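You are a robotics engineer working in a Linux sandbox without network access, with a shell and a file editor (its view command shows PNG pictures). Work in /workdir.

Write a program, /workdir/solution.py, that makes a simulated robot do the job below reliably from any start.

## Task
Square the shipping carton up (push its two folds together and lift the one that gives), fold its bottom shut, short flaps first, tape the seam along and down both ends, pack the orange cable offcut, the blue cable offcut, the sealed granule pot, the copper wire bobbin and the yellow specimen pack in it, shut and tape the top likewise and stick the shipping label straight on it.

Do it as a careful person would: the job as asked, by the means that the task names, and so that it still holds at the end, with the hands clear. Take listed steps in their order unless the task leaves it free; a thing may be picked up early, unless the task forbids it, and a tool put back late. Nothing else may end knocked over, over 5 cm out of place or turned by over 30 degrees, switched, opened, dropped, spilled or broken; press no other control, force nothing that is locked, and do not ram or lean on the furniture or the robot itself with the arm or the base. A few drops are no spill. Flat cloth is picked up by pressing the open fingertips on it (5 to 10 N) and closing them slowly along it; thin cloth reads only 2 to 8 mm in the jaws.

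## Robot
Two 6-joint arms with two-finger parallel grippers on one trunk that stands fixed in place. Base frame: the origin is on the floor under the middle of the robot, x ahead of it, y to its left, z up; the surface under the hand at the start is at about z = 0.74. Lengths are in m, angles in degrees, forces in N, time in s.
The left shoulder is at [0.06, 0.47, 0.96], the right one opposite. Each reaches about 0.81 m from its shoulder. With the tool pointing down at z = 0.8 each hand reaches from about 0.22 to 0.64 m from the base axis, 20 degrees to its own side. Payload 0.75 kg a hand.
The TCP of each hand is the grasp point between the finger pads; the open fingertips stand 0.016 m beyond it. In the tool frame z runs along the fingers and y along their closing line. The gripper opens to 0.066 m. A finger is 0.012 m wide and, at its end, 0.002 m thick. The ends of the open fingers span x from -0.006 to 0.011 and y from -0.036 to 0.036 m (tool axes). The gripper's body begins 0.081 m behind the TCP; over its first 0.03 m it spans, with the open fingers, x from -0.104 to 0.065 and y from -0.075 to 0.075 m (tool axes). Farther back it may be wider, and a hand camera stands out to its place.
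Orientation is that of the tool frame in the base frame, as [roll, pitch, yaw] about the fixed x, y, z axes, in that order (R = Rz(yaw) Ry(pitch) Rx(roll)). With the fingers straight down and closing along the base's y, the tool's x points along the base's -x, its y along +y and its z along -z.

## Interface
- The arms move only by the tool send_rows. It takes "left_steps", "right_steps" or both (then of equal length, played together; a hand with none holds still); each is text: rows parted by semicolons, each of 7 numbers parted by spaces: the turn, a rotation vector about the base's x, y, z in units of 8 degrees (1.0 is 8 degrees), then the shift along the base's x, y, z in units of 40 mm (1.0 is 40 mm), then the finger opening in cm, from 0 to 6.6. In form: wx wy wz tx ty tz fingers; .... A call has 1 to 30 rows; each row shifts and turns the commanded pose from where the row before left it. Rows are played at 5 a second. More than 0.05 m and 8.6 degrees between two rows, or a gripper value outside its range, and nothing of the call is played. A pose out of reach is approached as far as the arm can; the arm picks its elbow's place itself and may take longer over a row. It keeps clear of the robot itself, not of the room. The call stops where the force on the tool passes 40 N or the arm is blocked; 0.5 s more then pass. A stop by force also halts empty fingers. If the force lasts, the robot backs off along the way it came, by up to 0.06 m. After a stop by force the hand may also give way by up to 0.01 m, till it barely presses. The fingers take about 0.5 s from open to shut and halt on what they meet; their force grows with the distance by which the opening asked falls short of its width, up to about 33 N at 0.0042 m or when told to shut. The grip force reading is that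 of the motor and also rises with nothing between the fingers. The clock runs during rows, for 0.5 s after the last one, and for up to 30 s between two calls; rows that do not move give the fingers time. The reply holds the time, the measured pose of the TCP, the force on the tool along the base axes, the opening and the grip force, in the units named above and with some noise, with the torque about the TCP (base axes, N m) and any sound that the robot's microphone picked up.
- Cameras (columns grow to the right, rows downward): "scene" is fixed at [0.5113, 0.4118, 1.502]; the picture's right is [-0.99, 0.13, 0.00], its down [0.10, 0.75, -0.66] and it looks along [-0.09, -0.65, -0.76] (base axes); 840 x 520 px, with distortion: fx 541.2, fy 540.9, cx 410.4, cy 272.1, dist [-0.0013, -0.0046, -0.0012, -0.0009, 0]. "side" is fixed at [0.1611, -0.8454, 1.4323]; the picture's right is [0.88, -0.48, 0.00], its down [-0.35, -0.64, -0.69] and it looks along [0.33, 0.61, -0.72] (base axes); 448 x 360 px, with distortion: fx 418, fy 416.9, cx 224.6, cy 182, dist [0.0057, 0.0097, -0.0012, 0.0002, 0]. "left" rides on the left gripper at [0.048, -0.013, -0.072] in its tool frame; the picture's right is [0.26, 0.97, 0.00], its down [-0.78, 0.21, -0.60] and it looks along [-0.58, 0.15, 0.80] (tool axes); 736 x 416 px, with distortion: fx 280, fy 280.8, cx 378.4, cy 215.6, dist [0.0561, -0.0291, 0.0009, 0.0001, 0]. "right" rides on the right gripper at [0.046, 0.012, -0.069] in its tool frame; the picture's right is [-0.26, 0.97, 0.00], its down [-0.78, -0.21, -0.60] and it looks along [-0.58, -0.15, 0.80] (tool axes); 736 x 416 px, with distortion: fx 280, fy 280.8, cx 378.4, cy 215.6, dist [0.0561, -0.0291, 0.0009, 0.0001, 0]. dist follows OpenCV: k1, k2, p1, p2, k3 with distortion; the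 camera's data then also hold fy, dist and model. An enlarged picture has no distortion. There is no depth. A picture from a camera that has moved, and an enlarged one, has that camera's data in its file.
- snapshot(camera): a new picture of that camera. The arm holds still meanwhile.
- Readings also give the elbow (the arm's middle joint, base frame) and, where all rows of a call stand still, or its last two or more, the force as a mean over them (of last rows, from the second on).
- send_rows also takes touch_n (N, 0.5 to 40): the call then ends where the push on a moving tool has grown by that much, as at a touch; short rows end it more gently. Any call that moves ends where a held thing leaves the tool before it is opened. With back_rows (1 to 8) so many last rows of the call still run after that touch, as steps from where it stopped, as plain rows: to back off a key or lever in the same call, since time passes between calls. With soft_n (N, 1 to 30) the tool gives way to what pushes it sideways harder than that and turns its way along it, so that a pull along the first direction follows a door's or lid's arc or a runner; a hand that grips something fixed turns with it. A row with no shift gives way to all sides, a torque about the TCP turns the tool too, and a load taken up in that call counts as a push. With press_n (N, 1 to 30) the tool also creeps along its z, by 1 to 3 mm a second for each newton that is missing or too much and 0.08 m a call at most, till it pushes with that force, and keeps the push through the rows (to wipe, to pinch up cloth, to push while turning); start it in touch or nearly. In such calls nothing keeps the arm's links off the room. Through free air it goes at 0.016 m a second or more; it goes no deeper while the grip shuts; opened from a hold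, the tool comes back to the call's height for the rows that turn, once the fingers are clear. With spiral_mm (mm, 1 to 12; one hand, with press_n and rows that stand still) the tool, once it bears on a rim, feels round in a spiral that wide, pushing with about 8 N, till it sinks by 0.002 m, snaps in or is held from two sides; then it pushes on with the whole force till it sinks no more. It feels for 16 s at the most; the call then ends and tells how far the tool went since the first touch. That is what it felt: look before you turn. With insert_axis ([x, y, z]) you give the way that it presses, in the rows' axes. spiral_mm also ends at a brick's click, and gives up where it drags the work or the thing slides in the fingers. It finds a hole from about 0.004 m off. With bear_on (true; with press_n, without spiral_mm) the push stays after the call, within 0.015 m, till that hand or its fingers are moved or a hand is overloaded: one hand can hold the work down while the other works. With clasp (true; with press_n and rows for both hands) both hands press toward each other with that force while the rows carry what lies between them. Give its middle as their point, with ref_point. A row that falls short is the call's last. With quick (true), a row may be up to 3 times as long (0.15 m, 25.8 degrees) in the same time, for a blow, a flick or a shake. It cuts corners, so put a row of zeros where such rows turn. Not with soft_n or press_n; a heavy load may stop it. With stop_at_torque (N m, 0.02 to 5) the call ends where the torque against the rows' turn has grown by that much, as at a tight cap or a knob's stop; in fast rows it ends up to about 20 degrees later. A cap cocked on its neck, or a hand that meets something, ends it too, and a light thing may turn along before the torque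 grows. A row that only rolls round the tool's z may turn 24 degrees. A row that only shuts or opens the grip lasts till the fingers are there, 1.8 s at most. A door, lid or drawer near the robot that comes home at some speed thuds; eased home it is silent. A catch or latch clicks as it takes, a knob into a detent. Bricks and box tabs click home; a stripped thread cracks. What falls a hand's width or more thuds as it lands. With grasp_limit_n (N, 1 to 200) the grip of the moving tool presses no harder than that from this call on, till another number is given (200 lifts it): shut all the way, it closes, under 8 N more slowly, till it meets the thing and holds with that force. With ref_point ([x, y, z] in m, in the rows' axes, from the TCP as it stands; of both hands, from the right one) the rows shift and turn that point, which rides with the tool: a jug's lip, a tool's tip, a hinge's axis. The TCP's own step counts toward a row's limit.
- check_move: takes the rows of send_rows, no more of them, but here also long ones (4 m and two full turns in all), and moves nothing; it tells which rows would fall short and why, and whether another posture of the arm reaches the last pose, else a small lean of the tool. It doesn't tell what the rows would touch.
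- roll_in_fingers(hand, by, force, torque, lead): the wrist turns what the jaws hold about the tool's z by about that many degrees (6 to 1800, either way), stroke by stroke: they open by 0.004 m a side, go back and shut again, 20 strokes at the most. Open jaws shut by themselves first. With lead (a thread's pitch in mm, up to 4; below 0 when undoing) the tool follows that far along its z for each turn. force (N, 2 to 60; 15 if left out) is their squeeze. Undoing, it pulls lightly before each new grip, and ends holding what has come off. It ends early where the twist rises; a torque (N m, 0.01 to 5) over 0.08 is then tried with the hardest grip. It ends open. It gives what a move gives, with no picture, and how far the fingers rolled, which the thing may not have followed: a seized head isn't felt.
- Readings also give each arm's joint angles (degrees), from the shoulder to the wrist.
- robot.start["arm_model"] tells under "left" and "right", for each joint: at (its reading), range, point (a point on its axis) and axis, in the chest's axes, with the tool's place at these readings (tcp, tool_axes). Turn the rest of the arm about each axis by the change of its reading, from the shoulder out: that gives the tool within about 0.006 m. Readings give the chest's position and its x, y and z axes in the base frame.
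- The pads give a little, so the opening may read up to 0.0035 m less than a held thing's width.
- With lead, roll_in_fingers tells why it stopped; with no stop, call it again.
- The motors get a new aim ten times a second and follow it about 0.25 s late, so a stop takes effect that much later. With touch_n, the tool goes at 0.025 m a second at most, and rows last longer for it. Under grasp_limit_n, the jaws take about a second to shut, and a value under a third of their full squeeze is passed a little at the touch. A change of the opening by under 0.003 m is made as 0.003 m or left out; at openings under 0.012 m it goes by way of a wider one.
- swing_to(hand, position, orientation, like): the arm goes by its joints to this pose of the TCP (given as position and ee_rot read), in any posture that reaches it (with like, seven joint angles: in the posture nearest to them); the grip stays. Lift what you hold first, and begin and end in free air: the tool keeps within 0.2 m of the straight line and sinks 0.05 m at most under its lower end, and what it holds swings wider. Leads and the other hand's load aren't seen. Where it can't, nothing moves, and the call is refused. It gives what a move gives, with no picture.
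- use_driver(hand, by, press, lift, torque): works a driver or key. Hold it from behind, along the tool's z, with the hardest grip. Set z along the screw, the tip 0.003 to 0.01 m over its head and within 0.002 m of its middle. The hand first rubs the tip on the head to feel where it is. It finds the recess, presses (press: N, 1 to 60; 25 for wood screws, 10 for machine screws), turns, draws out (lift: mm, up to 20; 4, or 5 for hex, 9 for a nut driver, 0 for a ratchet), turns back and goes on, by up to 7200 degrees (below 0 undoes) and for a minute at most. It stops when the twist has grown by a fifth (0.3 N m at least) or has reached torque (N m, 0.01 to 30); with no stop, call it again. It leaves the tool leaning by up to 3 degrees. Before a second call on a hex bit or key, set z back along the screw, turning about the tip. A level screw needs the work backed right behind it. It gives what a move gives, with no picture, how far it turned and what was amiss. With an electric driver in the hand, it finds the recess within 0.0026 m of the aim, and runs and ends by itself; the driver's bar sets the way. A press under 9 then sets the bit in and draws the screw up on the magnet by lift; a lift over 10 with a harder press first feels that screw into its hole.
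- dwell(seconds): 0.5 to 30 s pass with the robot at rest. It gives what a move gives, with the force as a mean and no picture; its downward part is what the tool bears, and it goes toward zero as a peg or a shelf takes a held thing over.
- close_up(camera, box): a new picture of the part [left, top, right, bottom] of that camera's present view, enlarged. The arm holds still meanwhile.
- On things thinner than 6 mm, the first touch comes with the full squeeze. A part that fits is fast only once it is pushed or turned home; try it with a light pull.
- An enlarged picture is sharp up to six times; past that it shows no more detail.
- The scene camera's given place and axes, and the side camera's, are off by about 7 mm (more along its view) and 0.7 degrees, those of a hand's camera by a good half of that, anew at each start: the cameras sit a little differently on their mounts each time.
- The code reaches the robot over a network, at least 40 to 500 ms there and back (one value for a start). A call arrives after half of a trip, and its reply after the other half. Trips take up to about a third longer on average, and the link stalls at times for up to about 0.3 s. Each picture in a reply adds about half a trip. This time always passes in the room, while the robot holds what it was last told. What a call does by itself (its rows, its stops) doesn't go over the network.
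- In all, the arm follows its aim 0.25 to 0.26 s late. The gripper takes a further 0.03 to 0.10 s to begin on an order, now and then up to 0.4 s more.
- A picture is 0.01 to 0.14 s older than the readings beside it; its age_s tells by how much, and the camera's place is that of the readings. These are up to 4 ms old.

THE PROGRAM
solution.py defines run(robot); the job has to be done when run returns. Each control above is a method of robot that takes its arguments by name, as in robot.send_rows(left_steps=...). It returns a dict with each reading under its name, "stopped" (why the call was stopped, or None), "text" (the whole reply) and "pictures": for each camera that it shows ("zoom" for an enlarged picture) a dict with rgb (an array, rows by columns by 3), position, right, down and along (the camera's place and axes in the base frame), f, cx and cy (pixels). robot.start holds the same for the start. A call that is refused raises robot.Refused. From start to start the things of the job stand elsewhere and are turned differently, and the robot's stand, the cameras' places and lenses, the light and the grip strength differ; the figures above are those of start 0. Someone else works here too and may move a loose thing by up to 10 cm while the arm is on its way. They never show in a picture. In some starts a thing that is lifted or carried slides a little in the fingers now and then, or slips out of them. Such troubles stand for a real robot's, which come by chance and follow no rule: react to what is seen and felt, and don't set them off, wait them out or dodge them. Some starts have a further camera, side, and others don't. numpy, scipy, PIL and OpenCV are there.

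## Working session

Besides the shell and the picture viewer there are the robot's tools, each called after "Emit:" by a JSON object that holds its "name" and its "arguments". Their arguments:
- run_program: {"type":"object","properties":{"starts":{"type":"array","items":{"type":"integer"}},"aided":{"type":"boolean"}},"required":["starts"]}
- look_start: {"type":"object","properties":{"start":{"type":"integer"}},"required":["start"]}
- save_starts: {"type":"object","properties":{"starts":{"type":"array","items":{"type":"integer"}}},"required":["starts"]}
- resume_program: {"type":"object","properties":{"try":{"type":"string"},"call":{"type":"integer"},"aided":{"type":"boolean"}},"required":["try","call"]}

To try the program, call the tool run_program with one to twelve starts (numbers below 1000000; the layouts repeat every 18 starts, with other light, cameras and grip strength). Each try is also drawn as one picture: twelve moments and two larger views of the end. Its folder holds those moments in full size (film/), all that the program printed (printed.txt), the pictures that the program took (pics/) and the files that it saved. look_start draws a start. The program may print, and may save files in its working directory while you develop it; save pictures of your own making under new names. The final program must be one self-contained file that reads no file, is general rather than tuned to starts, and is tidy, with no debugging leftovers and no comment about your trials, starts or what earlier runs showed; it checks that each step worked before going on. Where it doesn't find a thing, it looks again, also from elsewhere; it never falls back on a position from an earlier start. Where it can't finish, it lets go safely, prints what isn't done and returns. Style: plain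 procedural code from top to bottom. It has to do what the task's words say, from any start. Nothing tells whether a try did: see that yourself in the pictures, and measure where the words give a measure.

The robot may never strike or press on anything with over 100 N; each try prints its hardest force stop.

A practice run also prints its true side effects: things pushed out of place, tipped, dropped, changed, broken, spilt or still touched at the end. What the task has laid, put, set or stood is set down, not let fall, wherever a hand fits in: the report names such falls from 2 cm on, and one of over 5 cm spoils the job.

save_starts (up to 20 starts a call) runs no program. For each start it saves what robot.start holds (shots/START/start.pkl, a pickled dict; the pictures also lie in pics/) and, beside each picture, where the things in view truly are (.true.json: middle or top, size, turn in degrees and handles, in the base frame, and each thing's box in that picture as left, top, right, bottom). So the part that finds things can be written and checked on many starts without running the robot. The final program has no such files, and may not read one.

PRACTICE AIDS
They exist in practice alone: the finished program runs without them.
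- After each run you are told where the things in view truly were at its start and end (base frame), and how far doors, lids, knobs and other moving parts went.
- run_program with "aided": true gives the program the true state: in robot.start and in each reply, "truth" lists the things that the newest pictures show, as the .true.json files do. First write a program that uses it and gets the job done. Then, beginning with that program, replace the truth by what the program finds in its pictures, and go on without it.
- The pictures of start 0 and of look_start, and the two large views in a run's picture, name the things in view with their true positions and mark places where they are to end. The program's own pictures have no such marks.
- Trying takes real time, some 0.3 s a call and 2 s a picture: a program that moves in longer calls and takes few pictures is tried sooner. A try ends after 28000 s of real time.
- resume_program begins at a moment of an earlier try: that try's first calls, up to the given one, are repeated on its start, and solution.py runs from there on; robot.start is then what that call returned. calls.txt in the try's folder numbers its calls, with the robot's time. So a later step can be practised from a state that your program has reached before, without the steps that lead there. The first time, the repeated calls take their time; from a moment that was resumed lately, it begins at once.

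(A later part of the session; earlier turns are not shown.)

Emit:
{"name": "run_program", "arguments": {"starts": [100,103,108,111,114,117,105,107], "aided": true}}

```text
start 100: the program ran to its end; ended at 1285 s after 537 calls; force stops 0; side effects: none; picture: runs/107_start100/film.png
truly, at the start (base frame, m): shipping carton middle [0.279, -0.11, 0.742], turned -70.0 degrees; orange cable offcut middle [0.301, 0.115, 0.754], turned -6.0 degrees; shipping carton inside top [0.237, -0.125, 0.828], turned -70.0 degrees; blue cable offcut middle [0.282, 0.196, 0.752], turned -2.0 degrees; sealed granule pot middle [0.409, 0.287, 0.76], turned -14.0 degrees; copper wire bobbin middle [0.368, 0.366, 0.758], turned 136.0 degrees; yellow specimen pack middle [0.59, 0.231, 0.754], turned 167.0 degrees; shipping label middle [0.436, 0.139, 0.815], turned -85.0 degrees; shipping carton left top flap middle [0.351, -0.046, 0.749], turned to 0.0 degrees (shut 90.0, open 0.0); shipping carton front top flap middle [0.367, -0.078, 0.742], turned to 0.0 degrees (shut 90.0, open 0.0); shipping carton left wall middle [0.267, -0.077, 0.749], turned to 2.0 degrees (shut 90.0, open 0.0); shipping carton left bottom flap middle [0.183, -0.108, 0.749], turned to 0.0 degrees (shut 90.0, open 0.0); shipping carton back top flap middle [0.426, -0.237, 0.752], turned to 0.0 degrees (shut 90.0, open 0.0); shipping carton front bottom flap middle [0.191, -0.142, 0.742], turned to 0.0 degrees (shut 90.0, open 0.0); label feeder middle [0.462, 0.142, 0.777], turned -85.0 degrees; shipping carton back wall middle [0.337, -0.269, 0.752], turned to 178.0 degrees (shut 90.0, open 0.0)
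truly, at the end (base frame, m): shipping carton middle [0.416, -0.102, 0.792], turned -49.0 degrees; orange cable offcut middle [0.373, -0.107, 0.761], turned -49.0 degrees; shipping carton inside top [0.35, -0.159, 0.748], turned -49.0 degrees; blue cable offcut middle [0.298, -0.173, 0.759], turned -51.0 degrees; sealed granule pot middle [0.351, -0.162, 0.763], turned -128.0 degrees; copper wire bobbin middle [0.353, -0.161, 0.801], turned 26.0 degrees; yellow specimen pack middle [0.304, -0.104, 0.761], turned -139.0 degrees; shipping label middle [0.365, -0.114, 0.845], turned -140.0 degrees; red tape gun middle [0.43, -0.519, 0.769], turned -16.0 degrees; label feeder middle [0.461, 0.143, 0.777], turned -86.0 degrees; shipping carton right top flap middle [0.402, -0.22, 0.839], turned to 90.3 degrees (shut 90.0, open 0.0); shipping carton back top flap middle [0.319, -0.189, 0.843], turned to 90.1 degrees (shut 90.0, open 0.0); shipping carton back wall middle [0.286, -0.217, 0.792], turned to 90.8 degrees (shut 90.0, open 0.0); shipping carton right wall middle [0.43, -0.252, 0.792], turned to 89.2 degrees (shut 90.0, open 0.0)
truly, parts that move: shipping carton left top flap turns from 90 (shut) to 0 (open) degrees: 0 at the start, -26.4 to 137 on the way, 90.1 at the end; shipping carton front top flap turns from 90 (shut) to 0 (open) degrees: 0 at the start, -0.7 to 90.3 on the way, 90.3 at the end; shipping carton left wall turns from 90 (shut) to 0 (open) degrees: 2 at the start, 2 to 135 on the way, 89.2 at the end; shipping carton left bottom flap turns from 90 (shut) to 0 (open) degrees: 0 at the start, -27 to 144 on the way, 89.7 at the end; shipping carton back top flap turns from 90 (shut) to 0 (open) degrees: 0 at the start, -5.3 to 90.3 on the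 way, 90.1 at the end; shipping carton front bottom flap turns from 90 (shut) to 0 (open) degrees: 0 at the start, 0 to 90.3 on the way, 90 at the end; shipping carton back wall turns from 90 (shut) to 0 (open) degrees: 178 at the start, 45 to 178 on the way, 90.8 at the end; shipping carton right bottom flap turns from 90 (shut) to 0 (open) degrees: -0 at the start, -33.2 to 148.5 on the way, 89.7 at the end

start 103: the program ran to its end; ended at 596 s after 236 calls; force stops 0; side effects: none; picture: runs/107_start103/film.png
truly, at the start (base frame, m): shipping carton middle [0.252, -0.233, 0.742], turned -84.0 degrees; orange cable offcut middle [0.283, -0.049, 0.754], turned 163.0 degrees; shipping carton inside top [0.208, -0.237, 0.828], turned -84.0 degrees; blue cable offcut middle [0.274, 0.023, 0.752], turned -3.0 degrees; sealed granule pot middle [0.345, 0.084, 0.76], turned -93.0 degrees; copper wire bobbin middle [0.372, 0.156, 0.758], turned 124.0 degrees; yellow specimen pack middle [0.521, 0.168, 0.754], turned 126.0 degrees; shipping label middle [0.481, 0.005, 0.815], turned -105.0 degrees; label feeder middle [0.506, -0.001, 0.777], turned -105.0 degrees; leaflet middle [0.601, -0.331, 0.873], turned -88.0 degrees; shipping carton back top flap middle [0.362, -0.393, 0.752], turned to 0.0 degrees (shut 90.0, open 0.0); shipping carton right top flap middle [0.362, -0.428, 0.745], turned to -0.0 degrees (shut 90.0, open 0.0); shipping carton back wall middle [0.269, -0.402, 0.752], turned to 178.0 degrees (shut 90.0, open 0.0); shipping carton front top flap middle [0.346, -0.224, 0.742], turned to 0.0 degrees (shut 90.0, open 0.0); shipping carton right wall middle [0.272, -0.437, 0.745], turned to 2.0 degrees (shut 90.0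, open 0.0); shipping carton left top flap middle [0.338, -0.189, 0.749], turned to 0.0 degrees (shut 90.0, open 0.0)
truly, at the end (base frame, m): shipping carton middle [0.185, 0.149, 0.876], turned -88.0 degrees; orange cable offcut middle [0.402, 0.253, 0.754], turned 146.0 degrees; shipping carton inside top [0.271, 0.153, 0.921], turned -88.0 degrees; blue cable offcut middle [0.374, 0.316, 0.752], turned -8.0 degrees; sealed granule pot middle [0.389, 0.117, 0.76], turned -110.0 degrees; copper wire bobbin middle [0.382, 0.164, 0.758], turned 127.0 degrees; yellow specimen pack middle [0.521, 0.168, 0.754], turned 126.0 degrees; shipping label middle [0.481, 0.006, 0.815], turned -105.0 degrees; shipping carton left bottom flap middle [0.267, 0.228, 0.924], turned to 89.4 degrees (shut 90.0, open 0.0); shipping carton front bottom flap middle [0.219, 0.15, 0.953], turned to 52.8 degrees (shut 90.0, open 0.0); shipping carton left wall middle [0.267, 0.271, 0.876], turned to 87.7 degrees (shut 90.0, open 0.0); shipping carton back bottom flap middle [0.324, 0.148, 0.953], turned to 52.8 degrees (shut 90.0, open 0.0); shipping carton back wall middle [0.358, 0.15, 0.876], turned to 92.3 degrees (shut 90.0, open 0.0); shipping carton right bottom flap middle [0.276, 0.071, 0.924], turned to 88.9 degrees (shut 90.0, open 0.0); shipping carton left top flap middle [0.267, 0.27, 0.787], turned to 1.6 degrees (shut 90.0, open 0.0); shipping carton right wall middle [0.277, 0.028, 0.876], turned to 87.7 degrees (shut 90.0, open 0.0)
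truly, parts that move: shipping carton back top flap turns from 90 (shut) to 0 (open) degrees: 0 at the start, -2.7 to 1.6 on the way, 1.3 at the end; shipping carton right top flap turns from 90 (shut) to 0 (open) degrees: -0 at the start, -0 to 0.1 on the way, 0.1 at the end; shipping carton back wall turns from 90 (shut) to 0 (open) degrees: 178 at the start, 45.2 to 178 on the way, 92.3 at the end; shipping carton front top flap turns from 90 (shut) to 0 (open) degrees: 0 at the start, -1 to 1.7 on the way, 0.1 at the end; shipping carton right wall turns from 90 (shut) to 0 (open) degrees: 2 at the start, 2 to 134.8 on the way, 87.7 at the end; shipping carton left top flap turns from 90 (shut) to 0 (open) degrees: 0 at the start, 0 to 8 on the way, 1.6 at the end; shipping carton back bottom flap turns from 90 (shut) to 0 (open) degrees: 0 at the start, 0 to 90.3 on the way, 52.8 at the end; shipping carton left wall turns from 90 (shut) to 0 (open) degrees: 2 at the start, 2 to 134.8 on the way, 87.7 at the end

start 108: the program ran to its end; ended at 1362 s after 601 calls; force stops 0; side effects: none; picture: runs/107_start108/film.png
truly, at the start (base frame, m): shipping carton middle [0.481, -0.288, 0.742], turned -113.0 degrees; orange cable offcut middle [0.377, -0.091, 0.754], turned 2.0 degrees; shipping carton inside top [0.44, -0.271, 0.828], turned -113.0 degrees; blue cable offcut middle [0.392, -0.041, 0.752], turned 3.0 degrees; sealed granule pot middle [0.384, 0.129, 0.76], turned 117.0 degrees; copper wire bobbin middle [0.349, 0.033, 0.758], turned -153.0 degrees; yellow specimen pack middle [0.56, 0.094, 0.754], turned -129.0 degrees; shipping label middle [0.56, -0.05, 0.815], turned -90.0 degrees; shipping carton left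 bottom flap middle [0.412, -0.221, 0.749], turned to 0.0 degrees (shut 90.0, open 0.0); shipping carton front bottom flap middle [0.395, -0.252, 0.742], turned to 0.0 degrees (shut 90.0, open 0.0); shipping carton left wall middle [0.495, -0.256, 0.749], turned to 2.0 degrees (shut 90.0, open 0.0); shipping carton back bottom flap middle [0.329, -0.409, 0.752], turned to 0.0 degrees (shut 90.0, open 0.0); shipping carton back wall middle [0.415, -0.445, 0.752], turned to 178.0 degrees (shut 90.0, open 0.0); shipping carton left top flap middle [0.578, -0.291, 0.749], turned to 0.0 degrees (shut 90.0, open 0.0); shipping carton front top flap middle [0.568, -0.325, 0.742], turned to 0.0 degrees (shut 90.0, open 0.0); shipping carton right bottom flap middle [0.319, -0.442, 0.745], turned to -0.0 degrees (shut 90.0, open 0.0)
truly, at the end (base frame, m): shipping carton middle [0.438, -0.102, 0.792], turned -49.0 degrees; orange cable offcut middle [0.395, -0.107, 0.761], turned 131.0 degrees; shipping carton inside top [0.372, -0.159, 0.748], turned -49.0 degrees; blue cable offcut middle [0.315, -0.178, 0.759], turned -52.0 degrees; sealed granule pot middle [0.37, -0.169, 0.763], turned 9.0 degrees; copper wire bobbin middle [0.374, -0.165, 0.801], turned 97.0 degrees; yellow specimen pack middle [0.326, -0.107, 0.761], turned 42.0 degrees; shipping label middle [0.385, -0.112, 0.845], turned -142.0 degrees; red tape gun middle [0.457, -0.731, 0.769], turned 17.0 degrees; shipping carton back top flap middle [0.34, -0.188, 0.843], turned to 90.0 degrees (shut 90.0, open 0.0); shipping carton right top flap middle [0.424, -0.219, 0.839], turned to 90.2 degrees (shut 90.0, open 0.0)
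truly, parts that move: shipping carton left bottom flap turns from 90 (shut) to 0 (open) degrees: 0 at the start, -28.5 to 144.2 on the way, 89.7 at the end; shipping carton front bottom flap turns from 90 (shut) to 0 (open) degrees: 0 at the start, 0 to 90.3 on the way, 90 at the end; shipping carton left wall turns from 90 (shut) to 0 (open) degrees: 2 at the start, 2 to 135 on the way, 89.8 at the end; shipping carton back bottom flap turns from 90 (shut) to 0 (open) degrees: 0 at the start, 0 to 90.4 on the way, 90 at the end; shipping carton back wall turns from 90 (shut) to 0 (open) degrees: 178 at the start, 45 to 178 on the way, 90.2 at the end; shipping carton left top flap turns from 90 (shut) to 0 (open) degrees: 0 at the start, -27.4 to 137 on the way, 90.1 at the end; shipping carton front top flap turns from 90 (shut) to 0 (open) degrees: 0 at the start, -1.5 to 90.3 on the way, 90.3 at the end; shipping carton right bottom flap turns from 90 (shut) to 0 (open) degrees: -0 at the start, -33.4 to 149.8 on the way, 89.7 at the end

start 111: the program ran to its end; ended at 1382 s after 608 calls; force stops 0; side effects: none; picture: runs/107_start111/film.png
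truly, at the start (base frame, m): shipping carton middle [0.362, -0.08, 0.742], turned -89.0 degrees; orange cable offcut middle [0.452, 0.087, 0.754], turned 176.0 degrees; shipping carton inside top [0.317, -0.08, 0.828], turned -89.0 degrees; blue cable offcut middle [0.359, 0.176, 0.752], turned 23.0 degrees; sealed granule pot middle [0.311, 0.283, 0.76], turned 16.0 degrees; copper wire bobbin middle [0.636, 0.252, 0.758], turned 179.0 degrees; yellow specimen pack middle [0.434, 0.341, 0.754], turned 131.0 degrees; shipping label middle [0.594, 0.145, 0.815], turned -104.0 degrees; shipping carton left wall middle [0.362, -0.045, 0.749], turned to 2.0 degrees (shut 90.0, open 0.0); shipping carton left bottom flap middle [0.272, -0.046, 0.749], turned to 0.0 degrees (shut 90.0, open 0.0); shipping carton left top flap middle [0.452, -0.044, 0.749], turned to 0.0 degrees (shut 90.0, open 0.0); shipping carton front bottom flap middle [0.268, -0.081, 0.742], turned to 0.0 degrees (shut 90.0, open 0.0); shipping carton front top flap middle [0.456, -0.079, 0.742], turned to 0.0 degrees (shut 90.0, open 0.0); shipping carton back wall middle [0.364, -0.25, 0.752], turned to 178.0 degrees (shut 90.0, open 0.0); shipping carton back bottom flap middle [0.27, -0.251, 0.752], turned to 0.0 degrees (shut 90.0, open 0.0); shipping carton back top flap middle [0.457, -0.249, 0.752], turned to 0.0 degrees (shut 90.0, open 0.0)
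truly, at the end (base frame, m): shipping carton middle [0.431, -0.093, 0.792], turned -49.0 degrees; orange cable offcut middle [0.383, -0.097, 0.76], turned -43.0 degrees; shipping carton inside top [0.365, -0.15, 0.748], turned -49.0 degrees; blue cable offcut middle [0.309, -0.163, 0.759], turned 132.0 degrees; sealed granule pot middle [0.366, -0.154, 0.763], turned -28.0 degrees; copper wire bobbin middle [0.364, -0.152, 0.801], turned 76.0 degrees; yellow specimen pack middle [0.311, -0.097, 0.761], turned -138.0 degrees; shipping label middle [0.381, -0.105, 0.845], turned -141.0 degrees; shipping carton right top flap middle [0.417, -0.212, 0.838], turned to 91.2 degrees (shut 90.0, open 0.0); shipping carton back top flap middle [0.335, -0.182, 0.843], turned to 90.0 degrees (shut 90.0, open 0.0); shipping carton back wall middle [0.302, -0.21, 0.792], turned to 91.3 degrees (shut 90.0, open 0.0)
truly, parts that move: shipping carton left wall turns from 90 (shut) to 0 (open) degrees: 2 at the start, 2 to 135 on the way, 88.7 at the end; shipping carton left bottom flap turns from 90 (shut) to 0 (open) degrees: 0 at the start, -27.5 to 143.4 on the way, 89.7 at the end; shipping carton left top flap turns from 90 (shut) to 0 (open) degrees: 0 at the start, -27.9 to 137.3 on the way, 90.1 at the end; shipping carton front bottom flap turns from 90 (shut) to 0 (open) degrees: 0 at the start, 0 to 90.3 on the way, 90 at the end; shipping carton front top flap turns from 90 (shut) to 0 (open) degrees: 0 at the start, -0.1 to 90.4 on the way, 90.3 at the end; shipping carton back wall turns from 90 (shut) to 0 (open) degrees: 178 at the start, 45 to 178 on the way, 91.3 at the end; shipping carton back bottom flap turns from 90 (shut) to 0 (open) degrees: 0 at the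 start, 0 to 90.3 on the way, 90 at the end; shipping carton back top flap turns from 90 (shut) to 0 (open) degrees: 0 at the start, -1.6 to 90.3 on the way, 90 at the end

start 114: the program ran to its end; ended at 1615 s after 709 calls; force stops 2, the hardest at 47 N; side effects: none; picture: runs/107_start114/film.png
truly, at the start (base frame, m): shipping carton middle [0.44, -0.115, 0.742], turned -90.0 degrees; orange cable offcut middle [0.373, 0.044, 0.754], turned 6.0 degrees; shipping carton inside top [0.395, -0.115, 0.828], turned -90.0 degrees; blue cable offcut middle [0.484, 0.292, 0.752], turned 167.0 degrees; sealed granule pot middle [0.31, 0.147, 0.76], turned -115.0 degrees; copper wire bobbin middle [0.416, 0.216, 0.758], turned 125.0 degrees; yellow specimen pack middle [0.455, 0.121, 0.754], turned -104.0 degrees; shipping label middle [0.56, 0.1, 0.815], turned -90.0 degrees; shipping carton left bottom flap middle [0.35, -0.08, 0.749], turned to 0.0 degrees (shut 90.0, open 0.0); shipping carton front bottom flap middle [0.346, -0.115, 0.742], turned to 0.0 degrees (shut 90.0, open 0.0); shipping carton left wall middle [0.44, -0.08, 0.749], turned to 2.0 degrees (shut 90.0, open 0.0); shipping carton back bottom flap middle [0.346, -0.285, 0.752], turned to 0.0 degrees (shut 90.0, open 0.0); label feeder middle [0.586, 0.1, 0.777], turned -90.0 degrees; shipping carton back wall middle [0.44, -0.285, 0.752], turned to 178.0 degrees (shut 90.0, open 0.0); shipping carton right bottom flap middle [0.35, -0.32, 0.745], turned to -0.0 degrees (shut 90.0, open 0.0); shipping carton left top flap middle [0.53, -0.08, 0.749], turned to 0.0 degrees (shut 90.0, open 0.0)
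truly, at the end (base frame, m): shipping carton middle [0.433, -0.1, 0.792], turned -48.0 degrees; orange cable offcut middle [0.386, -0.107, 0.761], turned 132.0 degrees; shipping carton inside top [0.368, -0.158, 0.748], turned -48.0 degrees; blue cable offcut middle [0.315, -0.173, 0.759], turned 131.0 degrees; sealed granule pot middle [0.369, -0.163, 0.763], turned 134.0 degrees; copper wire bobbin middle [0.368, -0.165, 0.801], turned 43.0 degrees; yellow specimen pack middle [0.316, -0.106, 0.761], turned 43.0 degrees; shipping label middle [0.382, -0.114, 0.845], turned -141.0 degrees; red tape gun middle [0.462, -0.535, 0.769], turned 13.0 degrees; shipping carton right top flap middle [0.421, -0.218, 0.839], turned to 90.4 degrees (shut 90.0, open 0.0); shipping carton back top flap middle [0.337, -0.189, 0.843], turned to 89.9 degrees (shut 90.0, open 0.0); shipping carton back wall middle [0.305, -0.217, 0.792], turned to 90.8 degrees (shut 90.0, open 0.0)
truly, parts that move: shipping carton left bottom flap turns from 90 (shut) to 0 (open) degrees: 0 at the start, -29.3 to 144.8 on the way, 89.7 at the end; shipping carton front bottom flap turns from 90 (shut) to 0 (open) degrees: 0 at the start, -0.2 to 90.3 on the way, 90 at the end; shipping carton left wall turns from 90 (shut) to 0 (open) degrees: 2 at the start, 2 to 135 on the way, 89.2 at the end; shipping carton back bottom flap turns from 90 (shut) to 0 (open) degrees: 0 at the start, 0 to 90.5 on the way, 90 at the end; shipping carton back wall turns from 90 (shut) to 0 (open) degrees: 178 at the start, 45 to 178 on the way, 90.8 at the end; shipping carton right bottom flap turns from 90 (shut) to 0 (open) degrees: -0 at the start, -32 to 149.5 on the way, 89.7 at the end; shipping carton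 left top flap turns from 90 (shut) to 0 (open) degrees: 0 at the start, -27.8 to 137 on the way, 90.1 at the end; shipping carton right wall turns from 90 (shut) to 0 (open) degrees: 2 at the start, 2 to 135 on the way, 89.2 at the end

start 117: the program ran to its end; ended at 1469 s after 603 calls; force stops 0; side effects: none; picture: runs/107_start117/film.png
truly, at the start (base frame, m): shipping carton middle [0.42, -0.266, 0.742], turned -82.0 degrees; orange cable offcut middle [0.316, -0.094, 0.754], turned 11.0 degrees; shipping carton inside top [0.376, -0.272, 0.828], turned -82.0 degrees; blue cable offcut middle [0.381, 0.009, 0.752], turned -168.0 degrees; sealed granule pot middle [0.254, 0.07, 0.76], turned 144.0 degrees; copper wire bobbin middle [0.339, 0.16, 0.758], turned -112.0 degrees; yellow specimen pack middle [0.46, 0.145, 0.754], turned -30.0 degrees; shipping label middle [0.531, -0.001, 0.815], turned -116.0 degrees; shipping carton back bottom flap middle [0.35, -0.447, 0.752], turned to 0.0 degrees (shut 90.0, open 0.0); shipping carton back wall middle [0.443, -0.435, 0.752], turned to 178.0 degrees (shut 90.0, open 0.0); shipping carton front bottom flap middle [0.327, -0.279, 0.742], turned to 0.0 degrees (shut 90.0, open 0.0); shipping carton right bottom flap middle [0.358, -0.481, 0.745], turned to -0.0 degrees (shut 90.0, open 0.0); shipping carton left bottom flap middle [0.326, -0.243, 0.749], turned to 0.0 degrees (shut 90.0, open 0.0); shipping carton right wall middle [0.447, -0.47, 0.745], turned to 2.0 degrees (shut 90.0, open 0.0); shipping carton left wall middle [0.416, -0.231, 0.749], turned to 2.0 degrees (shut 90.0, open 0.0); shipping carton back top flap middle [0.536, -0.422, 0.752], turned to 0.0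 degrees (shut 90.0, open 0.0)
truly, at the end (base frame, m): shipping carton middle [0.411, -0.098, 0.792], turned -48.0 degrees; orange cable offcut middle [0.37, -0.107, 0.761], turned -48.0 degrees; shipping carton inside top [0.347, -0.156, 0.748], turned -48.0 degrees; blue cable offcut middle [0.294, -0.171, 0.759], turned 130.0 degrees; sealed granule pot middle [0.349, -0.165, 0.763], turned 31.0 degrees; copper wire bobbin middle [0.352, -0.162, 0.801], turned 164.0 degrees; shipping label middle [0.36, -0.111, 0.845], turned -139.0 degrees; red tape gun middle [0.431, -0.669, 0.769], turned -13.0 degrees; shipping carton right top flap middle [0.401, -0.215, 0.839], turned to 90.6 degrees (shut 90.0, open 0.0); shipping carton back top flap middle [0.316, -0.187, 0.843], turned to 89.9 degrees (shut 90.0, open 0.0); shipping carton back wall middle [0.284, -0.216, 0.792], turned to 90.6 degrees (shut 90.0, open 0.0)
truly, parts that move: shipping carton back bottom flap turns from 90 (shut) to 0 (open) degrees: 0 at the start, 0 to 90.5 on the way, 90 at the end; shipping carton back wall turns from 90 (shut) to 0 (open) degrees: 178 at the start, 45 to 178 on the way, 90.6 at the end; shipping carton front bottom flap turns from 90 (shut) to 0 (open) degrees: 0 at the start, 0 to 90.3 on the way, 90 at the end; shipping carton right bottom flap turns from 90 (shut) to 0 (open) degrees: -0 at the start, -32.3 to 148.7 on the way, 89.7 at the end; shipping carton left bottom flap turns from 90 (shut) to 0 (open) degrees: 0 at the start, -30.1 to 144.3 on the way, 89.7 at the end; shipping carton right wall turns from 90 (shut) to 0 (open) degrees: 2 at the start, 2 to 135 on the way, 89.4 at the end; shipping carton left wall turns from 90 (shut) to 0 (open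) degrees: 2 at the start, 2 to 135 on the way, 89.4 at the end; shipping carton back top flap turns from 90 (shut) to 0 (open) degrees: 0 at the start, -6.3 to 90.3 on the way, 89.9 at the end

start 105: the program ran to its end; ended at 1430 s after 617 calls; force stops 0; side effects: none; picture: runs/107_start105/film.png
truly, at the start (base frame, m): shipping carton middle [0.36, -0.29, 0.742], turned -74.0 degrees; orange cable offcut middle [0.427, -0.047, 0.754], turned 128.0 degrees; shipping carton inside top [0.317, -0.302, 0.828], turned -74.0 degrees; blue cable offcut middle [0.447, 0.18, 0.752], turned 139.0 degrees; sealed granule pot middle [0.41, 0.07, 0.76], turned -81.0 degrees; copper wire bobbin middle [0.314, 0.13, 0.758], turned 86.0 degrees; yellow specimen pack middle [0.528, 0.076, 0.754], turned -81.0 degrees; shipping label middle [0.604, -0.094, 0.815], turned -70.0 degrees; spindle tube middle [0.5, 0.7, 0.788], turned -90.0 degrees; drum stave middle [0.461, 0.783, 0.792], turned 180.0 degrees; drum stave middle [0.503, 0.783, 0.792], turned 180.0 degrees; shipping carton back wall middle [0.408, -0.453, 0.752], turned to 178.0 degrees (shut 90.0, open 0.0); shipping carton back top flap middle [0.498, -0.426, 0.752], turned to 0.0 degrees (shut 90.0, open 0.0); shipping carton front top flap middle [0.45, -0.263, 0.742], turned to 0.0 degrees (shut 90.0, open 0.0); shipping carton left wall middle [0.35, -0.256, 0.749], turned to 2.0 degrees (shut 90.0, open 0.0); shipping carton left top flap middle [0.436, -0.231, 0.749], turned to 0.0 degrees (shut 90.0, open 0.0)
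truly, at the end (base frame, m): shipping carton middle [0.431, -0.1, 0.792], turned -47.0 degrees; orange cable offcut middle [0.388, -0.105, 0.761], turned 133.0 degrees; shipping carton inside top [0.367, -0.158, 0.748], turned -47.0 degrees; blue cable offcut middle [0.313, -0.178, 0.759], turned 130.0 degrees; copper wire bobbin middle [0.368, -0.169, 0.801], turned 6.0 degrees; yellow specimen pack middle [0.32, -0.11, 0.761], turned 42.0 degrees; shipping label middle [0.381, -0.114, 0.845], turned -139.0 degrees; shipping carton back top flap middle [0.336, -0.189, 0.843], turned to 89.9 degrees (shut 90.0, open 0.0); shipping carton right top flap middle [0.42, -0.217, 0.839], turned to 90.4 degrees (shut 90.0, open 0.0); shipping carton back wall middle [0.304, -0.218, 0.792], turned to 90.6 degrees (shut 90.0, open 0.0); red tape gun middle [0.501, -0.727, 0.769], turned -37.0 degrees
truly, parts that move: shipping carton back wall turns from 90 (shut) to 0 (open) degrees: 178 at the start, 45 to 178 on the way, 90.6 at the end; shipping carton back top flap turns from 90 (shut) to 0 (open) degrees: 0 at the start, -3.9 to 90.3 on the way, 89.9 at the end; shipping carton front top flap turns from 90 (shut) to 0 (open) degrees: 0 at the start, -0.8 to 90.3 on the way, 90.3 at the end; shipping carton left wall turns from 90 (shut) to 0 (open) degrees: 2 at the start, 2 to 135 on the way, 89.4 at the end; shipping carton left top flap turns from 90 (shut) to 0 (open) degrees: 0 at the start, -27.3 to 137 on the way, 90.1 at the end; shipping carton back bottom flap turns from 90 (shut) to 0 (open) degrees: 0 at the start, 0 to 90.4 on the way, 90 at the end; shipping carton right bottom flap turns from 90 (shut) to 0 (open) degrees: -0 at the start, -33 to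 149.4 on the way, 89.7 at the end; shipping carton right wall turns from 90 (shut) to 0 (open) degrees: 2 at the start, 2 to 135 on the way, 89.4 at the end

start 107: the program ran to its end; ended at 1307 s after 569 calls; force stops 0; side effects: none; picture: runs/107_start107/film.png
truly, at the start (base frame, m): shipping carton middle [0.369, -0.126, 0.742], turned -79.0 degrees; orange cable offcut middle [0.389, 0.077, 0.754], turned -3.0 degrees; shipping carton inside top [0.325, -0.135, 0.828], turned -79.0 degrees; blue cable offcut middle [0.464, 0.33, 0.752], turned 93.0 degrees; sealed granule pot middle [0.389, 0.289, 0.76], turned -93.0 degrees; copper wire bobbin middle [0.39, 0.17, 0.758], turned -122.0 degrees; yellow specimen pack middle [0.638, 0.244, 0.754], turned -143.0 degrees; shipping label middle [0.56, 0.08, 0.815], turned -98.0 degrees; shipping carton left wall middle [0.362, -0.092, 0.749], turned to 2.0 degrees (shut 90.0, open 0.0); shipping carton left bottom flap middle [0.274, -0.109, 0.749], turned to 0.0 degrees (shut 90.0, open 0.0); shipping carton front bottom flap middle [0.277, -0.145, 0.742], turned to 0.0 degrees (shut 90.0, open 0.0); shipping carton left top flap middle [0.45, -0.074, 0.749], turned to 0.0 degrees (shut 90.0, open 0.0); shipping carton front top flap middle [0.461, -0.107, 0.742], turned to 0.0 degrees (shut 90.0, open 0.0); shipping carton back wall middle [0.402, -0.292, 0.752], turned to 178.0 degrees (shut 90.0, open 0.0); shipping carton back bottom flap middle [0.311, -0.311, 0.752], turned to 0.0 degrees (shut 90.0, open 0.0); shipping carton back top flap middle [0.494, -0.274, 0.752], turned to 0.0 degrees (shut 90.0, open 0.0)
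truly, at the end (base frame, m): shipping carton middle [0.432, -0.098, 0.792], turned -48.0 degrees; orange cable offcut middle [0.385, -0.109, 0.761], turned -47.0 degrees; shipping carton inside top [0.367, -0.156, 0.748], turned -48.0 degrees; blue cable offcut middle [0.311, -0.172, 0.759], turned -48.0 degrees; sealed granule pot middle [0.367, -0.166, 0.763], turned 154.0 degrees; copper wire bobbin middle [0.363, -0.169, 0.801], turned 156.0 degrees; yellow specimen pack middle [0.316, -0.109, 0.761], turned 42.0 degrees; shipping label middle [0.381, -0.11, 0.845], turned -139.0 degrees; red tape gun middle [0.532, -0.518, 0.769], turned 17.0 degrees; shipping carton back top flap middle [0.337, -0.188, 0.843], turned to 89.9 degrees (shut 90.0, open 0.0); shipping carton back wall middle [0.304, -0.216, 0.792], turned to 91.2 degrees (shut 90.0, open 0.0)
truly, parts that move: shipping carton left wall turns from 90 (shut) to 0 (open) degrees: 2 at the start, 2 to 135 on the way, 88.8 at the end; shipping carton left bottom flap turns from 90 (shut) to 0 (open) degrees: 0 at the start, -27 to 144.2 on the way, 89.7 at the end; shipping carton front bottom flap turns from 90 (shut) to 0 (open) degrees: 0 at the start, 0 to 90.3 on the way, 90 at the end; shipping carton left top flap turns from 90 (shut) to 0 (open) degrees: 0 at the start, -26.8 to 137 on the way, 90.1 at the end; shipping carton front top flap turns from 90 (shut) to 0 (open) degrees: 0 at the start, -0.3 to 90.3 on the way, 90.3 at the end; shipping carton back wall turns from 90 (shut) to 0 (open) degrees: 178 at the start, 45 to 178 on the way, 91.2 at the end; shipping carton back bottom flap turns from 90 (shut) to 0 (open) degrees: 0 at the start, 0 to 90.4 on the way, 90 at the end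; shipping carton back top flap turns from 90 (shut) to 0 (open) degrees: 0 at the start, -1.9 to 90.3 on the way, 89.9 at the end
```

```bash
cd /workdir; cat > g.sh <<'E'
#!/bin/bash
for d in /workdir/runs/$1_*; do echo "== $(basename $d)"; grep "STOP\|FAILED\|NO TAPE\|NOT SEEN\|JAM\|NOT IN\|HELD\|  L \|CRASH\|searched\|drew\|~" $d/log.txt | cut -c1-170; done
E
chmod +x g.sh; ./g.sh 107; grep -A40 "MARK longs" runs/107_start103/log.txt | cut -c1-170
```

```text
== 107_start100
    ~ 180 snap
  STOP 251 ['touch:248', 'put_in:1677'] right: row 2 (row 2: joint 6 at its end; short by 0.005 m and 1.0 degrees)
  STOP 407 ['settle:258', 'carry_to:1365'] left: row 2 (row 2: the arm is stretched; short by 0.011 m and 1.0 degrees)
    ~ 487 rip, snap, rip
    ~ 488 snap
  HELD 513 (-63, 90) 0 3 0 33 17 59/81
   L [0.365, -0.114, 0.845] off -1.0 tilt 0 [0.844, 0.845]
== 107_start103
    ~ 194 snap
  NOT SEEN 233 bottom up
FAILED pics 233 the carton was not found
== 107_start105
  searched copper wire bobbin
  STOP 182 ['take_gun:1520', 'tape_up:1633'] stopped in row 5 (right hand): the held thing left the tool; the commanded pose is now the
    ~ 226 snap
    ~ 549 snap, rip, snap, rip, rip, rip, rip
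    ~ 566 rip, snap, rip
    ~ 567 snap
  STOP 590 ['travel:755', 'take_label:1752'] left: row 26 (row 26: the arm is stretched; short by 0.001 m and 7.0 degrees)
  HELD 594 (-63, -90) -1 3 3 21 9 61/67
   L [0.381, -0.114, 0.845] off -2.0 tilt 0 [0.844, 0.845]
== 107_start107
    ~ 180 snap
    ~ 516 rip, snap, rip
    ~ 517 snap
  HELD 544 (-63, 90) -2 3 0 33 17 52/82
   L [0.381, -0.11, 0.845] off -1.0 tilt 0 [0.844, 0.845]
== 107_start108
  searched copper wire bobbin
    ~ 213 snap
    ~ 549 rip, snap, rip
    ~ 550 snap
  HELD 577 (-63, 90) -2 2 4 20 9 59/67
   L [0.385, -0.112, 0.845] off -3.0 tilt 0 [0.844, 0.845]
== 107_start111
    ~ 196 snap
    ~ 557 snap
  HELD 584 (-63, 90) 2 0 2 33 19 57/78
   L [0.381, -0.105, 0.845] off -2.0 tilt 0 [0.844, 0.845]
== 107_start114
  STOP 93 ['open_flat:1275', 'square_up:1818'] stopped in row 5 (right hand): F passed its limit at 42 N (the readings are from after the
  NOT SEEN 111 lying
  STOP 130 ['open_flat:1275', 'square_up:1818'] stopped in row 4 (right hand): F passed its limit at 47 N (the readings are from after the
  NOT SEEN 148 lying
    ~ 282 snap
    ~ 658 snap, rip, snap
  HELD 685 (-63, 90) -3 6 2 31 16 49/76
   L [0.382, -0.114, 0.845] off -3.0 tilt 0 [0.844, 0.845]
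== 107_start117
    ~ 205 snap
    ~ 549 rip, snap, rip
    ~ 550 snap
  HELD 579 (-63, 90) 2 3 2 34 18 49/64
   L [0.36, -0.111, 0.845] off -1.0 tilt 0 [0.844, 0.845]
MARK longs call 158 t= 388.9
  GUN 173 48 0 0 0 -4 38/55 grip 28.5
    ~ 194 snap
  NOT SEEN 233 bottom up
FAILED pics 233 the carton was not found
```

View /workdir/runs/107_start103/film.png

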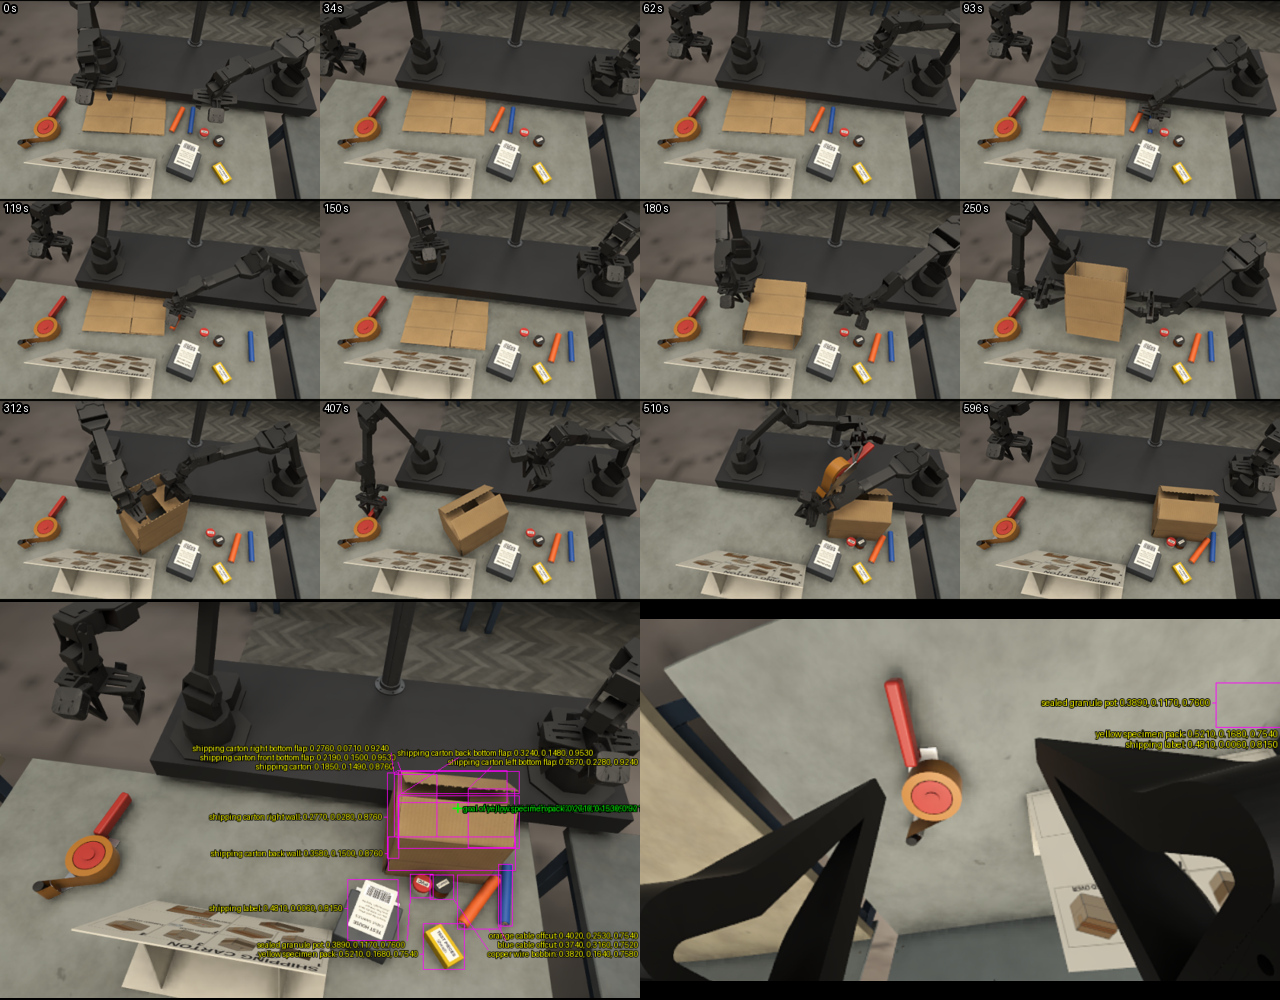

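```bash
cd /workdir && grep "BOX\|   T" runs/107_start103/log.txt | tail -6; awk '/^17[0-9] /{p=1} /^22[0-9] /{p=0} p' runs/107_start103/trace.txt | sed 's/<tape_up:[0-9]*//; s/go:[0-9]*<//' | cut -c1-150; echo; awk '/^16[0-9] /{p=1} /^19[0-9] /{p=0} p' runs/107_start100/trace.txt | sed 's/<tape_up:[0-9]*//; s/go:[0-9]*<//' | cut -c1-150
```

```text
  BOX 124 bottom up 351 -164 -47 0 -16 -12 -1 -4 224/295
   T  C(282 -221 876) yaw-48 W=90 lb=-13 rb=-14
  BOX 141 bottom up 353 -165 -46 0 88 88 0 -2 221/264
   T  C(286 -223 876) yaw-47 W=91 lb=88 rb=89
  BOX 157 bottom up 357 -160 -48 0 83 82 52 51 217/278
   T  C(288 -218 876) yaw-48 W=90 bb=52 fb=52 lb=88 rb=89
171 t428 travel:755<see_gun:1542 r(418 -195 1189) e(5 0 -9) F(1 0 1) g21.7
172 t430 travel:755<look_from:788<see_gun:1550 l(212 -4 1230) e(-1 -5 3) F(1 -11 9) g65.7
174 t435 travel:755<tape_seam:1587 r(589 -386 952) e(-1 -5 10) F(11 -7 4) g22.0
175 t436 settle:258<tape_seam:1588 r(590 -385 950) e(1 -3 7) F(-14 -3 12) g21.7
176 t437 settle:258<tape_seam:1588 r(590 -385 950) e(1 -3 7) F(-12 -4 17) g21.7
177 t438 settle:258<tape_seam:1588 r(590 -385 950) e(1 -3 7) F(-1 -10 24) g21.7
178 t441 travel:755<hold_down:1575<tape_seam:1589 l(357 -152 994) e(0 9 -10) F(-5 13 -1) g65.7
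179 t445 hold_down:1576<tape_seam:1589 l(359 -169 938) e(2 -7 46) F(3 -5 22) g65.7
180 t448 roll:1569<tape_wall:1582<tape_seam:1590 r(585 -384 950) e(6 -14 6) F(20 -17 13) g21.7
181 t449 roll:1569<tape_wall:1582<tape_seam:1590 r(580 -384 951) e(9 -22 6) F(19 -22 14) g21.7
182 t451 roll:1569<tape_wall:1582<tape_seam:1590 r(578 -384 950) e(10 -26 6) F(17 -23 14) g21.7
183 t452 roll:1569<tape_wall:1582<tape_seam:1590 r(576 -384 950) e(12 -30 6) F(17 -24 14) g21.7
   rip x1
184 t453 roll:1569<tape_wall:1582<tape_seam:1590 r(559 -351 936) e(-1 -1 -8) F(7 -7 1) g22.0
   rip x1
185 t459 roll:1569<tape_wall:1585<tape_seam:1590 r(556 -348 966) e(0 -2 -36) F(5 -5 -11) g22.9
186 t462 tape_seam:1591 l(310 -115 940) e(0 -5 33) F(1 -9 9) g65.7
188 t470 roll:1569<tape_seam:1592 r(468 -245 1102) e(3 3 -31) F(11 0 1) g22.0
189 t471 settle:258<tape_seam:1593 r(465 -239 1131) e(-1 8 -2) F(1 2 -9) g22.0
190 t472 settle:258<tape_seam:1593 r(466 -247 1134) e(0 0 0) F(11 4 1) g22.0
191 t475 roll:1569<tape_seam:1594 r(461 -251 1096) e(-2 -1 2) F(10 4 1) g22.0
   rip x1
192 t480 roll:1569<tape_seam:1595 r(423 -211 1097) e(2 -9 3) F(11 -1 -4) g23.2
193 t482 tape_seam:1596 l(431 -3 1010) e(4 -2 4) F(6 -9 1) g65.7
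195 t493 roll:1569<tape_seam:1597 r(299 -76 1100) e(-5 -1 6) F(-2 -10 -9) g21.7
197 t501 roll:1569<tape_seam:1598 r(170 72 1040) e(-7 1 -2) F(2 -19 -5) g21.7
198 t505 travel:755<hold_down:1575<tape_seam:1599 l(358 -163 1004) e(2 -3 0) F(-9 15 -4) g0.0
199 t509 hold_down:1576<tape_seam:1599 l(353 -158 891) e(-4 2 -1) F(2 -2 3) g0.0
200 t512 roll:1569<tape_seam:1600 r(170 70 1012) e(-7 -1 1) F(-2 2 2) g21.7
201 t514 roll:1569<tape_wall:1582<tape_seam:1601 r(181 68 1009) e(-7 0 -2) F(-4 17 -3) g21.7
202 t516 roll:1569<tape_wall:1582<tape_seam:1601 r(188 59 1008) e(-7 1 -2) F(-4 17 -4) g21.7
203 t517 roll:1569<tape_wall:1582<tape_seam:1601 r(192 55 1008) e(-7 1 -3) F(-2 13 -5) g21.7
204 t519 roll:1569<tape_wall:1582<tape_seam:1601 r(195 52 1007) e(-7 1 -3) F(-4 16 -5) g21.7
205 t520 roll:1569<tape_wall:1582<tape_seam:1601 r(196 49 1008) e(-10 2 -3) F(-5 18 -5) g21.7
206 t523 roll:1569<tape_wall:1582<tape_seam:1601 r(189 74 1009) e(-6 0 -1) F(3 -16 -3) g22.0
207 t525 roll:1569<tape_wall:1582<tape_seam:1601 r(197 67 1006) e(-6 1 -5) F(-3 18 -5) g22.0
208 t526 roll:1569<tape_wall:1582<tape_seam:1601 r(201 63 1006) e(-5 1 -5) F(-2 18 -5) g22.0
209 t527 roll:1569<tape_wall:1582<tape_seam:1601 r(204 60 1005) e(-7 1 -5) F(-3 18 -5) g22.0
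210 t529 roll:1569<tape_wall:1582<tape_seam:1601 r(206 57 1004) e(-8 2 -7) F(-3 18 -6) g22.0
211 t532 roll:1569<tape_wall:1582<tape_seam:1601 r(171 60 1009) e(-8 0 -2) F(3 -14 -6) g22.0
212 t534 roll:1569<tape_wall:1582<tape_seam:1601 r(180 51 1006) e(-7 0 -5) F(-3 17 -7) g22.0
213 t536 roll:1569<tape_wall:1582<tape_seam:1601 r(184 47 1007) e(-7 0 -4) F(-2 16 -6) g22.0
214 t537 roll:1569<tape_wall:1582<tape_seam:1601 r(187 45 1007) e(-7 1 -4) F(-3 16 -6) g22.0
215 t538 roll:1569<tape_wall:1582<tape_seam:1601 r(187 43 1008) e(-10 3 -3) F(-6 18 -6) g22.0
216 t541 roll:1569<tape_wall:1585<tape_seam:1601 r(191 37 982) e(-10 1 1) F(-4 5 -1) g22.0
217 t548 roll:1569<tape_seam:1602 r(221 23 1175) e(-7 8 -2) F(0 3 -9) g22.0
218 t550 tape_seam:1603 l(474 -53 991) e(-1 0 -1) F(-13 11 -3) g0.0

160 t421 roll:1569<tape_wall:1582<tape_seam:1590 r(571 -369 949) e(4 -8 3) F(20 -8 -7) g21.7
   rip x2
161 t427 roll:1569<tape_wall:1585<tape_seam:1590 r(566 -358 1003) e(2 -1 -1) F(-1 0 -10) g21.7
162 t429 tape_seam:1591 l(305 -111 937) e(1 -4 30) F(2 -9 7) g66.0
164 t437 roll:1569<tape_seam:1592 r(465 -244 1142) e(6 2 4) F(10 3 1) g21.7
165 t438 settle:258<tape_seam:1593 r(460 -245 1139) e(1 1 1) F(10 4 2) g21.7
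   rip x1
166 t441 roll:1569<tape_seam:1594 r(454 -252 1118) e(-3 -4 20) F(8 2 12) g21.7
   rip x3
167 t445 roll:1569<tape_seam:1595 r(410 -204 1119) e(-3 -3 19) F(7 1 9) g21.7
168 t447 tape_seam:1596 l(423 1 1013) e(3 -2 7) F(7 -9 0) g66.0
   rip x5
   rip x2
170 t458 roll:1569<tape_seam:1597 r(292 -79 1121) e(-2 -4 21) F(-1 -8 4) g21.7
172 t466 roll:1569<tape_seam:1598 r(155 71 1039) e(-7 0 -5) F(3 -18 -6) g21.7
173 t469 travel:755<hold_down:1575<tape_seam:1599 l(351 -158 1005) e(0 0 1) F(-8 13 -3) g0.0
174 t474 hold_down:1576<tape_seam:1599 l(354 -166 935) e(3 -7 42) F(4 -4 20) g0.0
175 t476 roll:1569<tape_seam:1600 r(155 70 1008) e(-7 -1 -5) F(0 3 0) g21.7
176 t477 roll:1569<tape_wall:1582<tape_seam:1601 r(166 67 1004) e(-6 0 -8) F(-3 16 -6) g21.7
177 t479 roll:1569<tape_wall:1582<tape_seam:1601 r(172 59 1006) e(-9 1 -7) F(-5 16 -7) g21.7
   rip x1
178 t480 roll:1569<tape_wall:1582<tape_seam:1601 r(173 57 1007) e(-11 2 -5) F(-7 21 -5) g21.9
   rip x1
179 t483 roll:1569<tape_wall:1585<tape_seam:1601 r(174 52 981) e(-13 0 -3) F(-6 6 1) g22.2
180 t490 roll:1569<tape_seam:1602 r(209 21 1177) e(-7 8 -4) F(-1 1 -10) g22.1
181 t492 tape_seam:1603 l(471 -50 994) e(3 -1 2) F(-13 10 -3) g0.0
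182 t498 travel:755<put_gun_down:1533 r(374 -522 858) e(-13 0 11) F(1 1 2) g21.9
183 t503 put_gun_down:1534 r(390 -519 752) e(4 3 3) F(-5 1 3) g21.7
184 t505 grip:238<let_put_gun_down:1535 r(391 -520 752) e(5 2 3) F(-4 -1 4) g44.9
185 t507 let_put_gun_down:1535 r(360 -514 809) e(-3 1 -4) F(2 -2 -2) g44.9
186 t512 travel:755<sees_carton:1120<see_carton:1129 l(326 26 1075) e(4 -3 9) F(7 -10 3) g66.0 r(343 -376 1124) e(8 0 1) F(-8 1 -6) g65.8
189 t514 travel:755<look_from:788<shows_tape:1610 l(247 -27 972) e(-2 4 3) F(0 -2 2) g66.0
```

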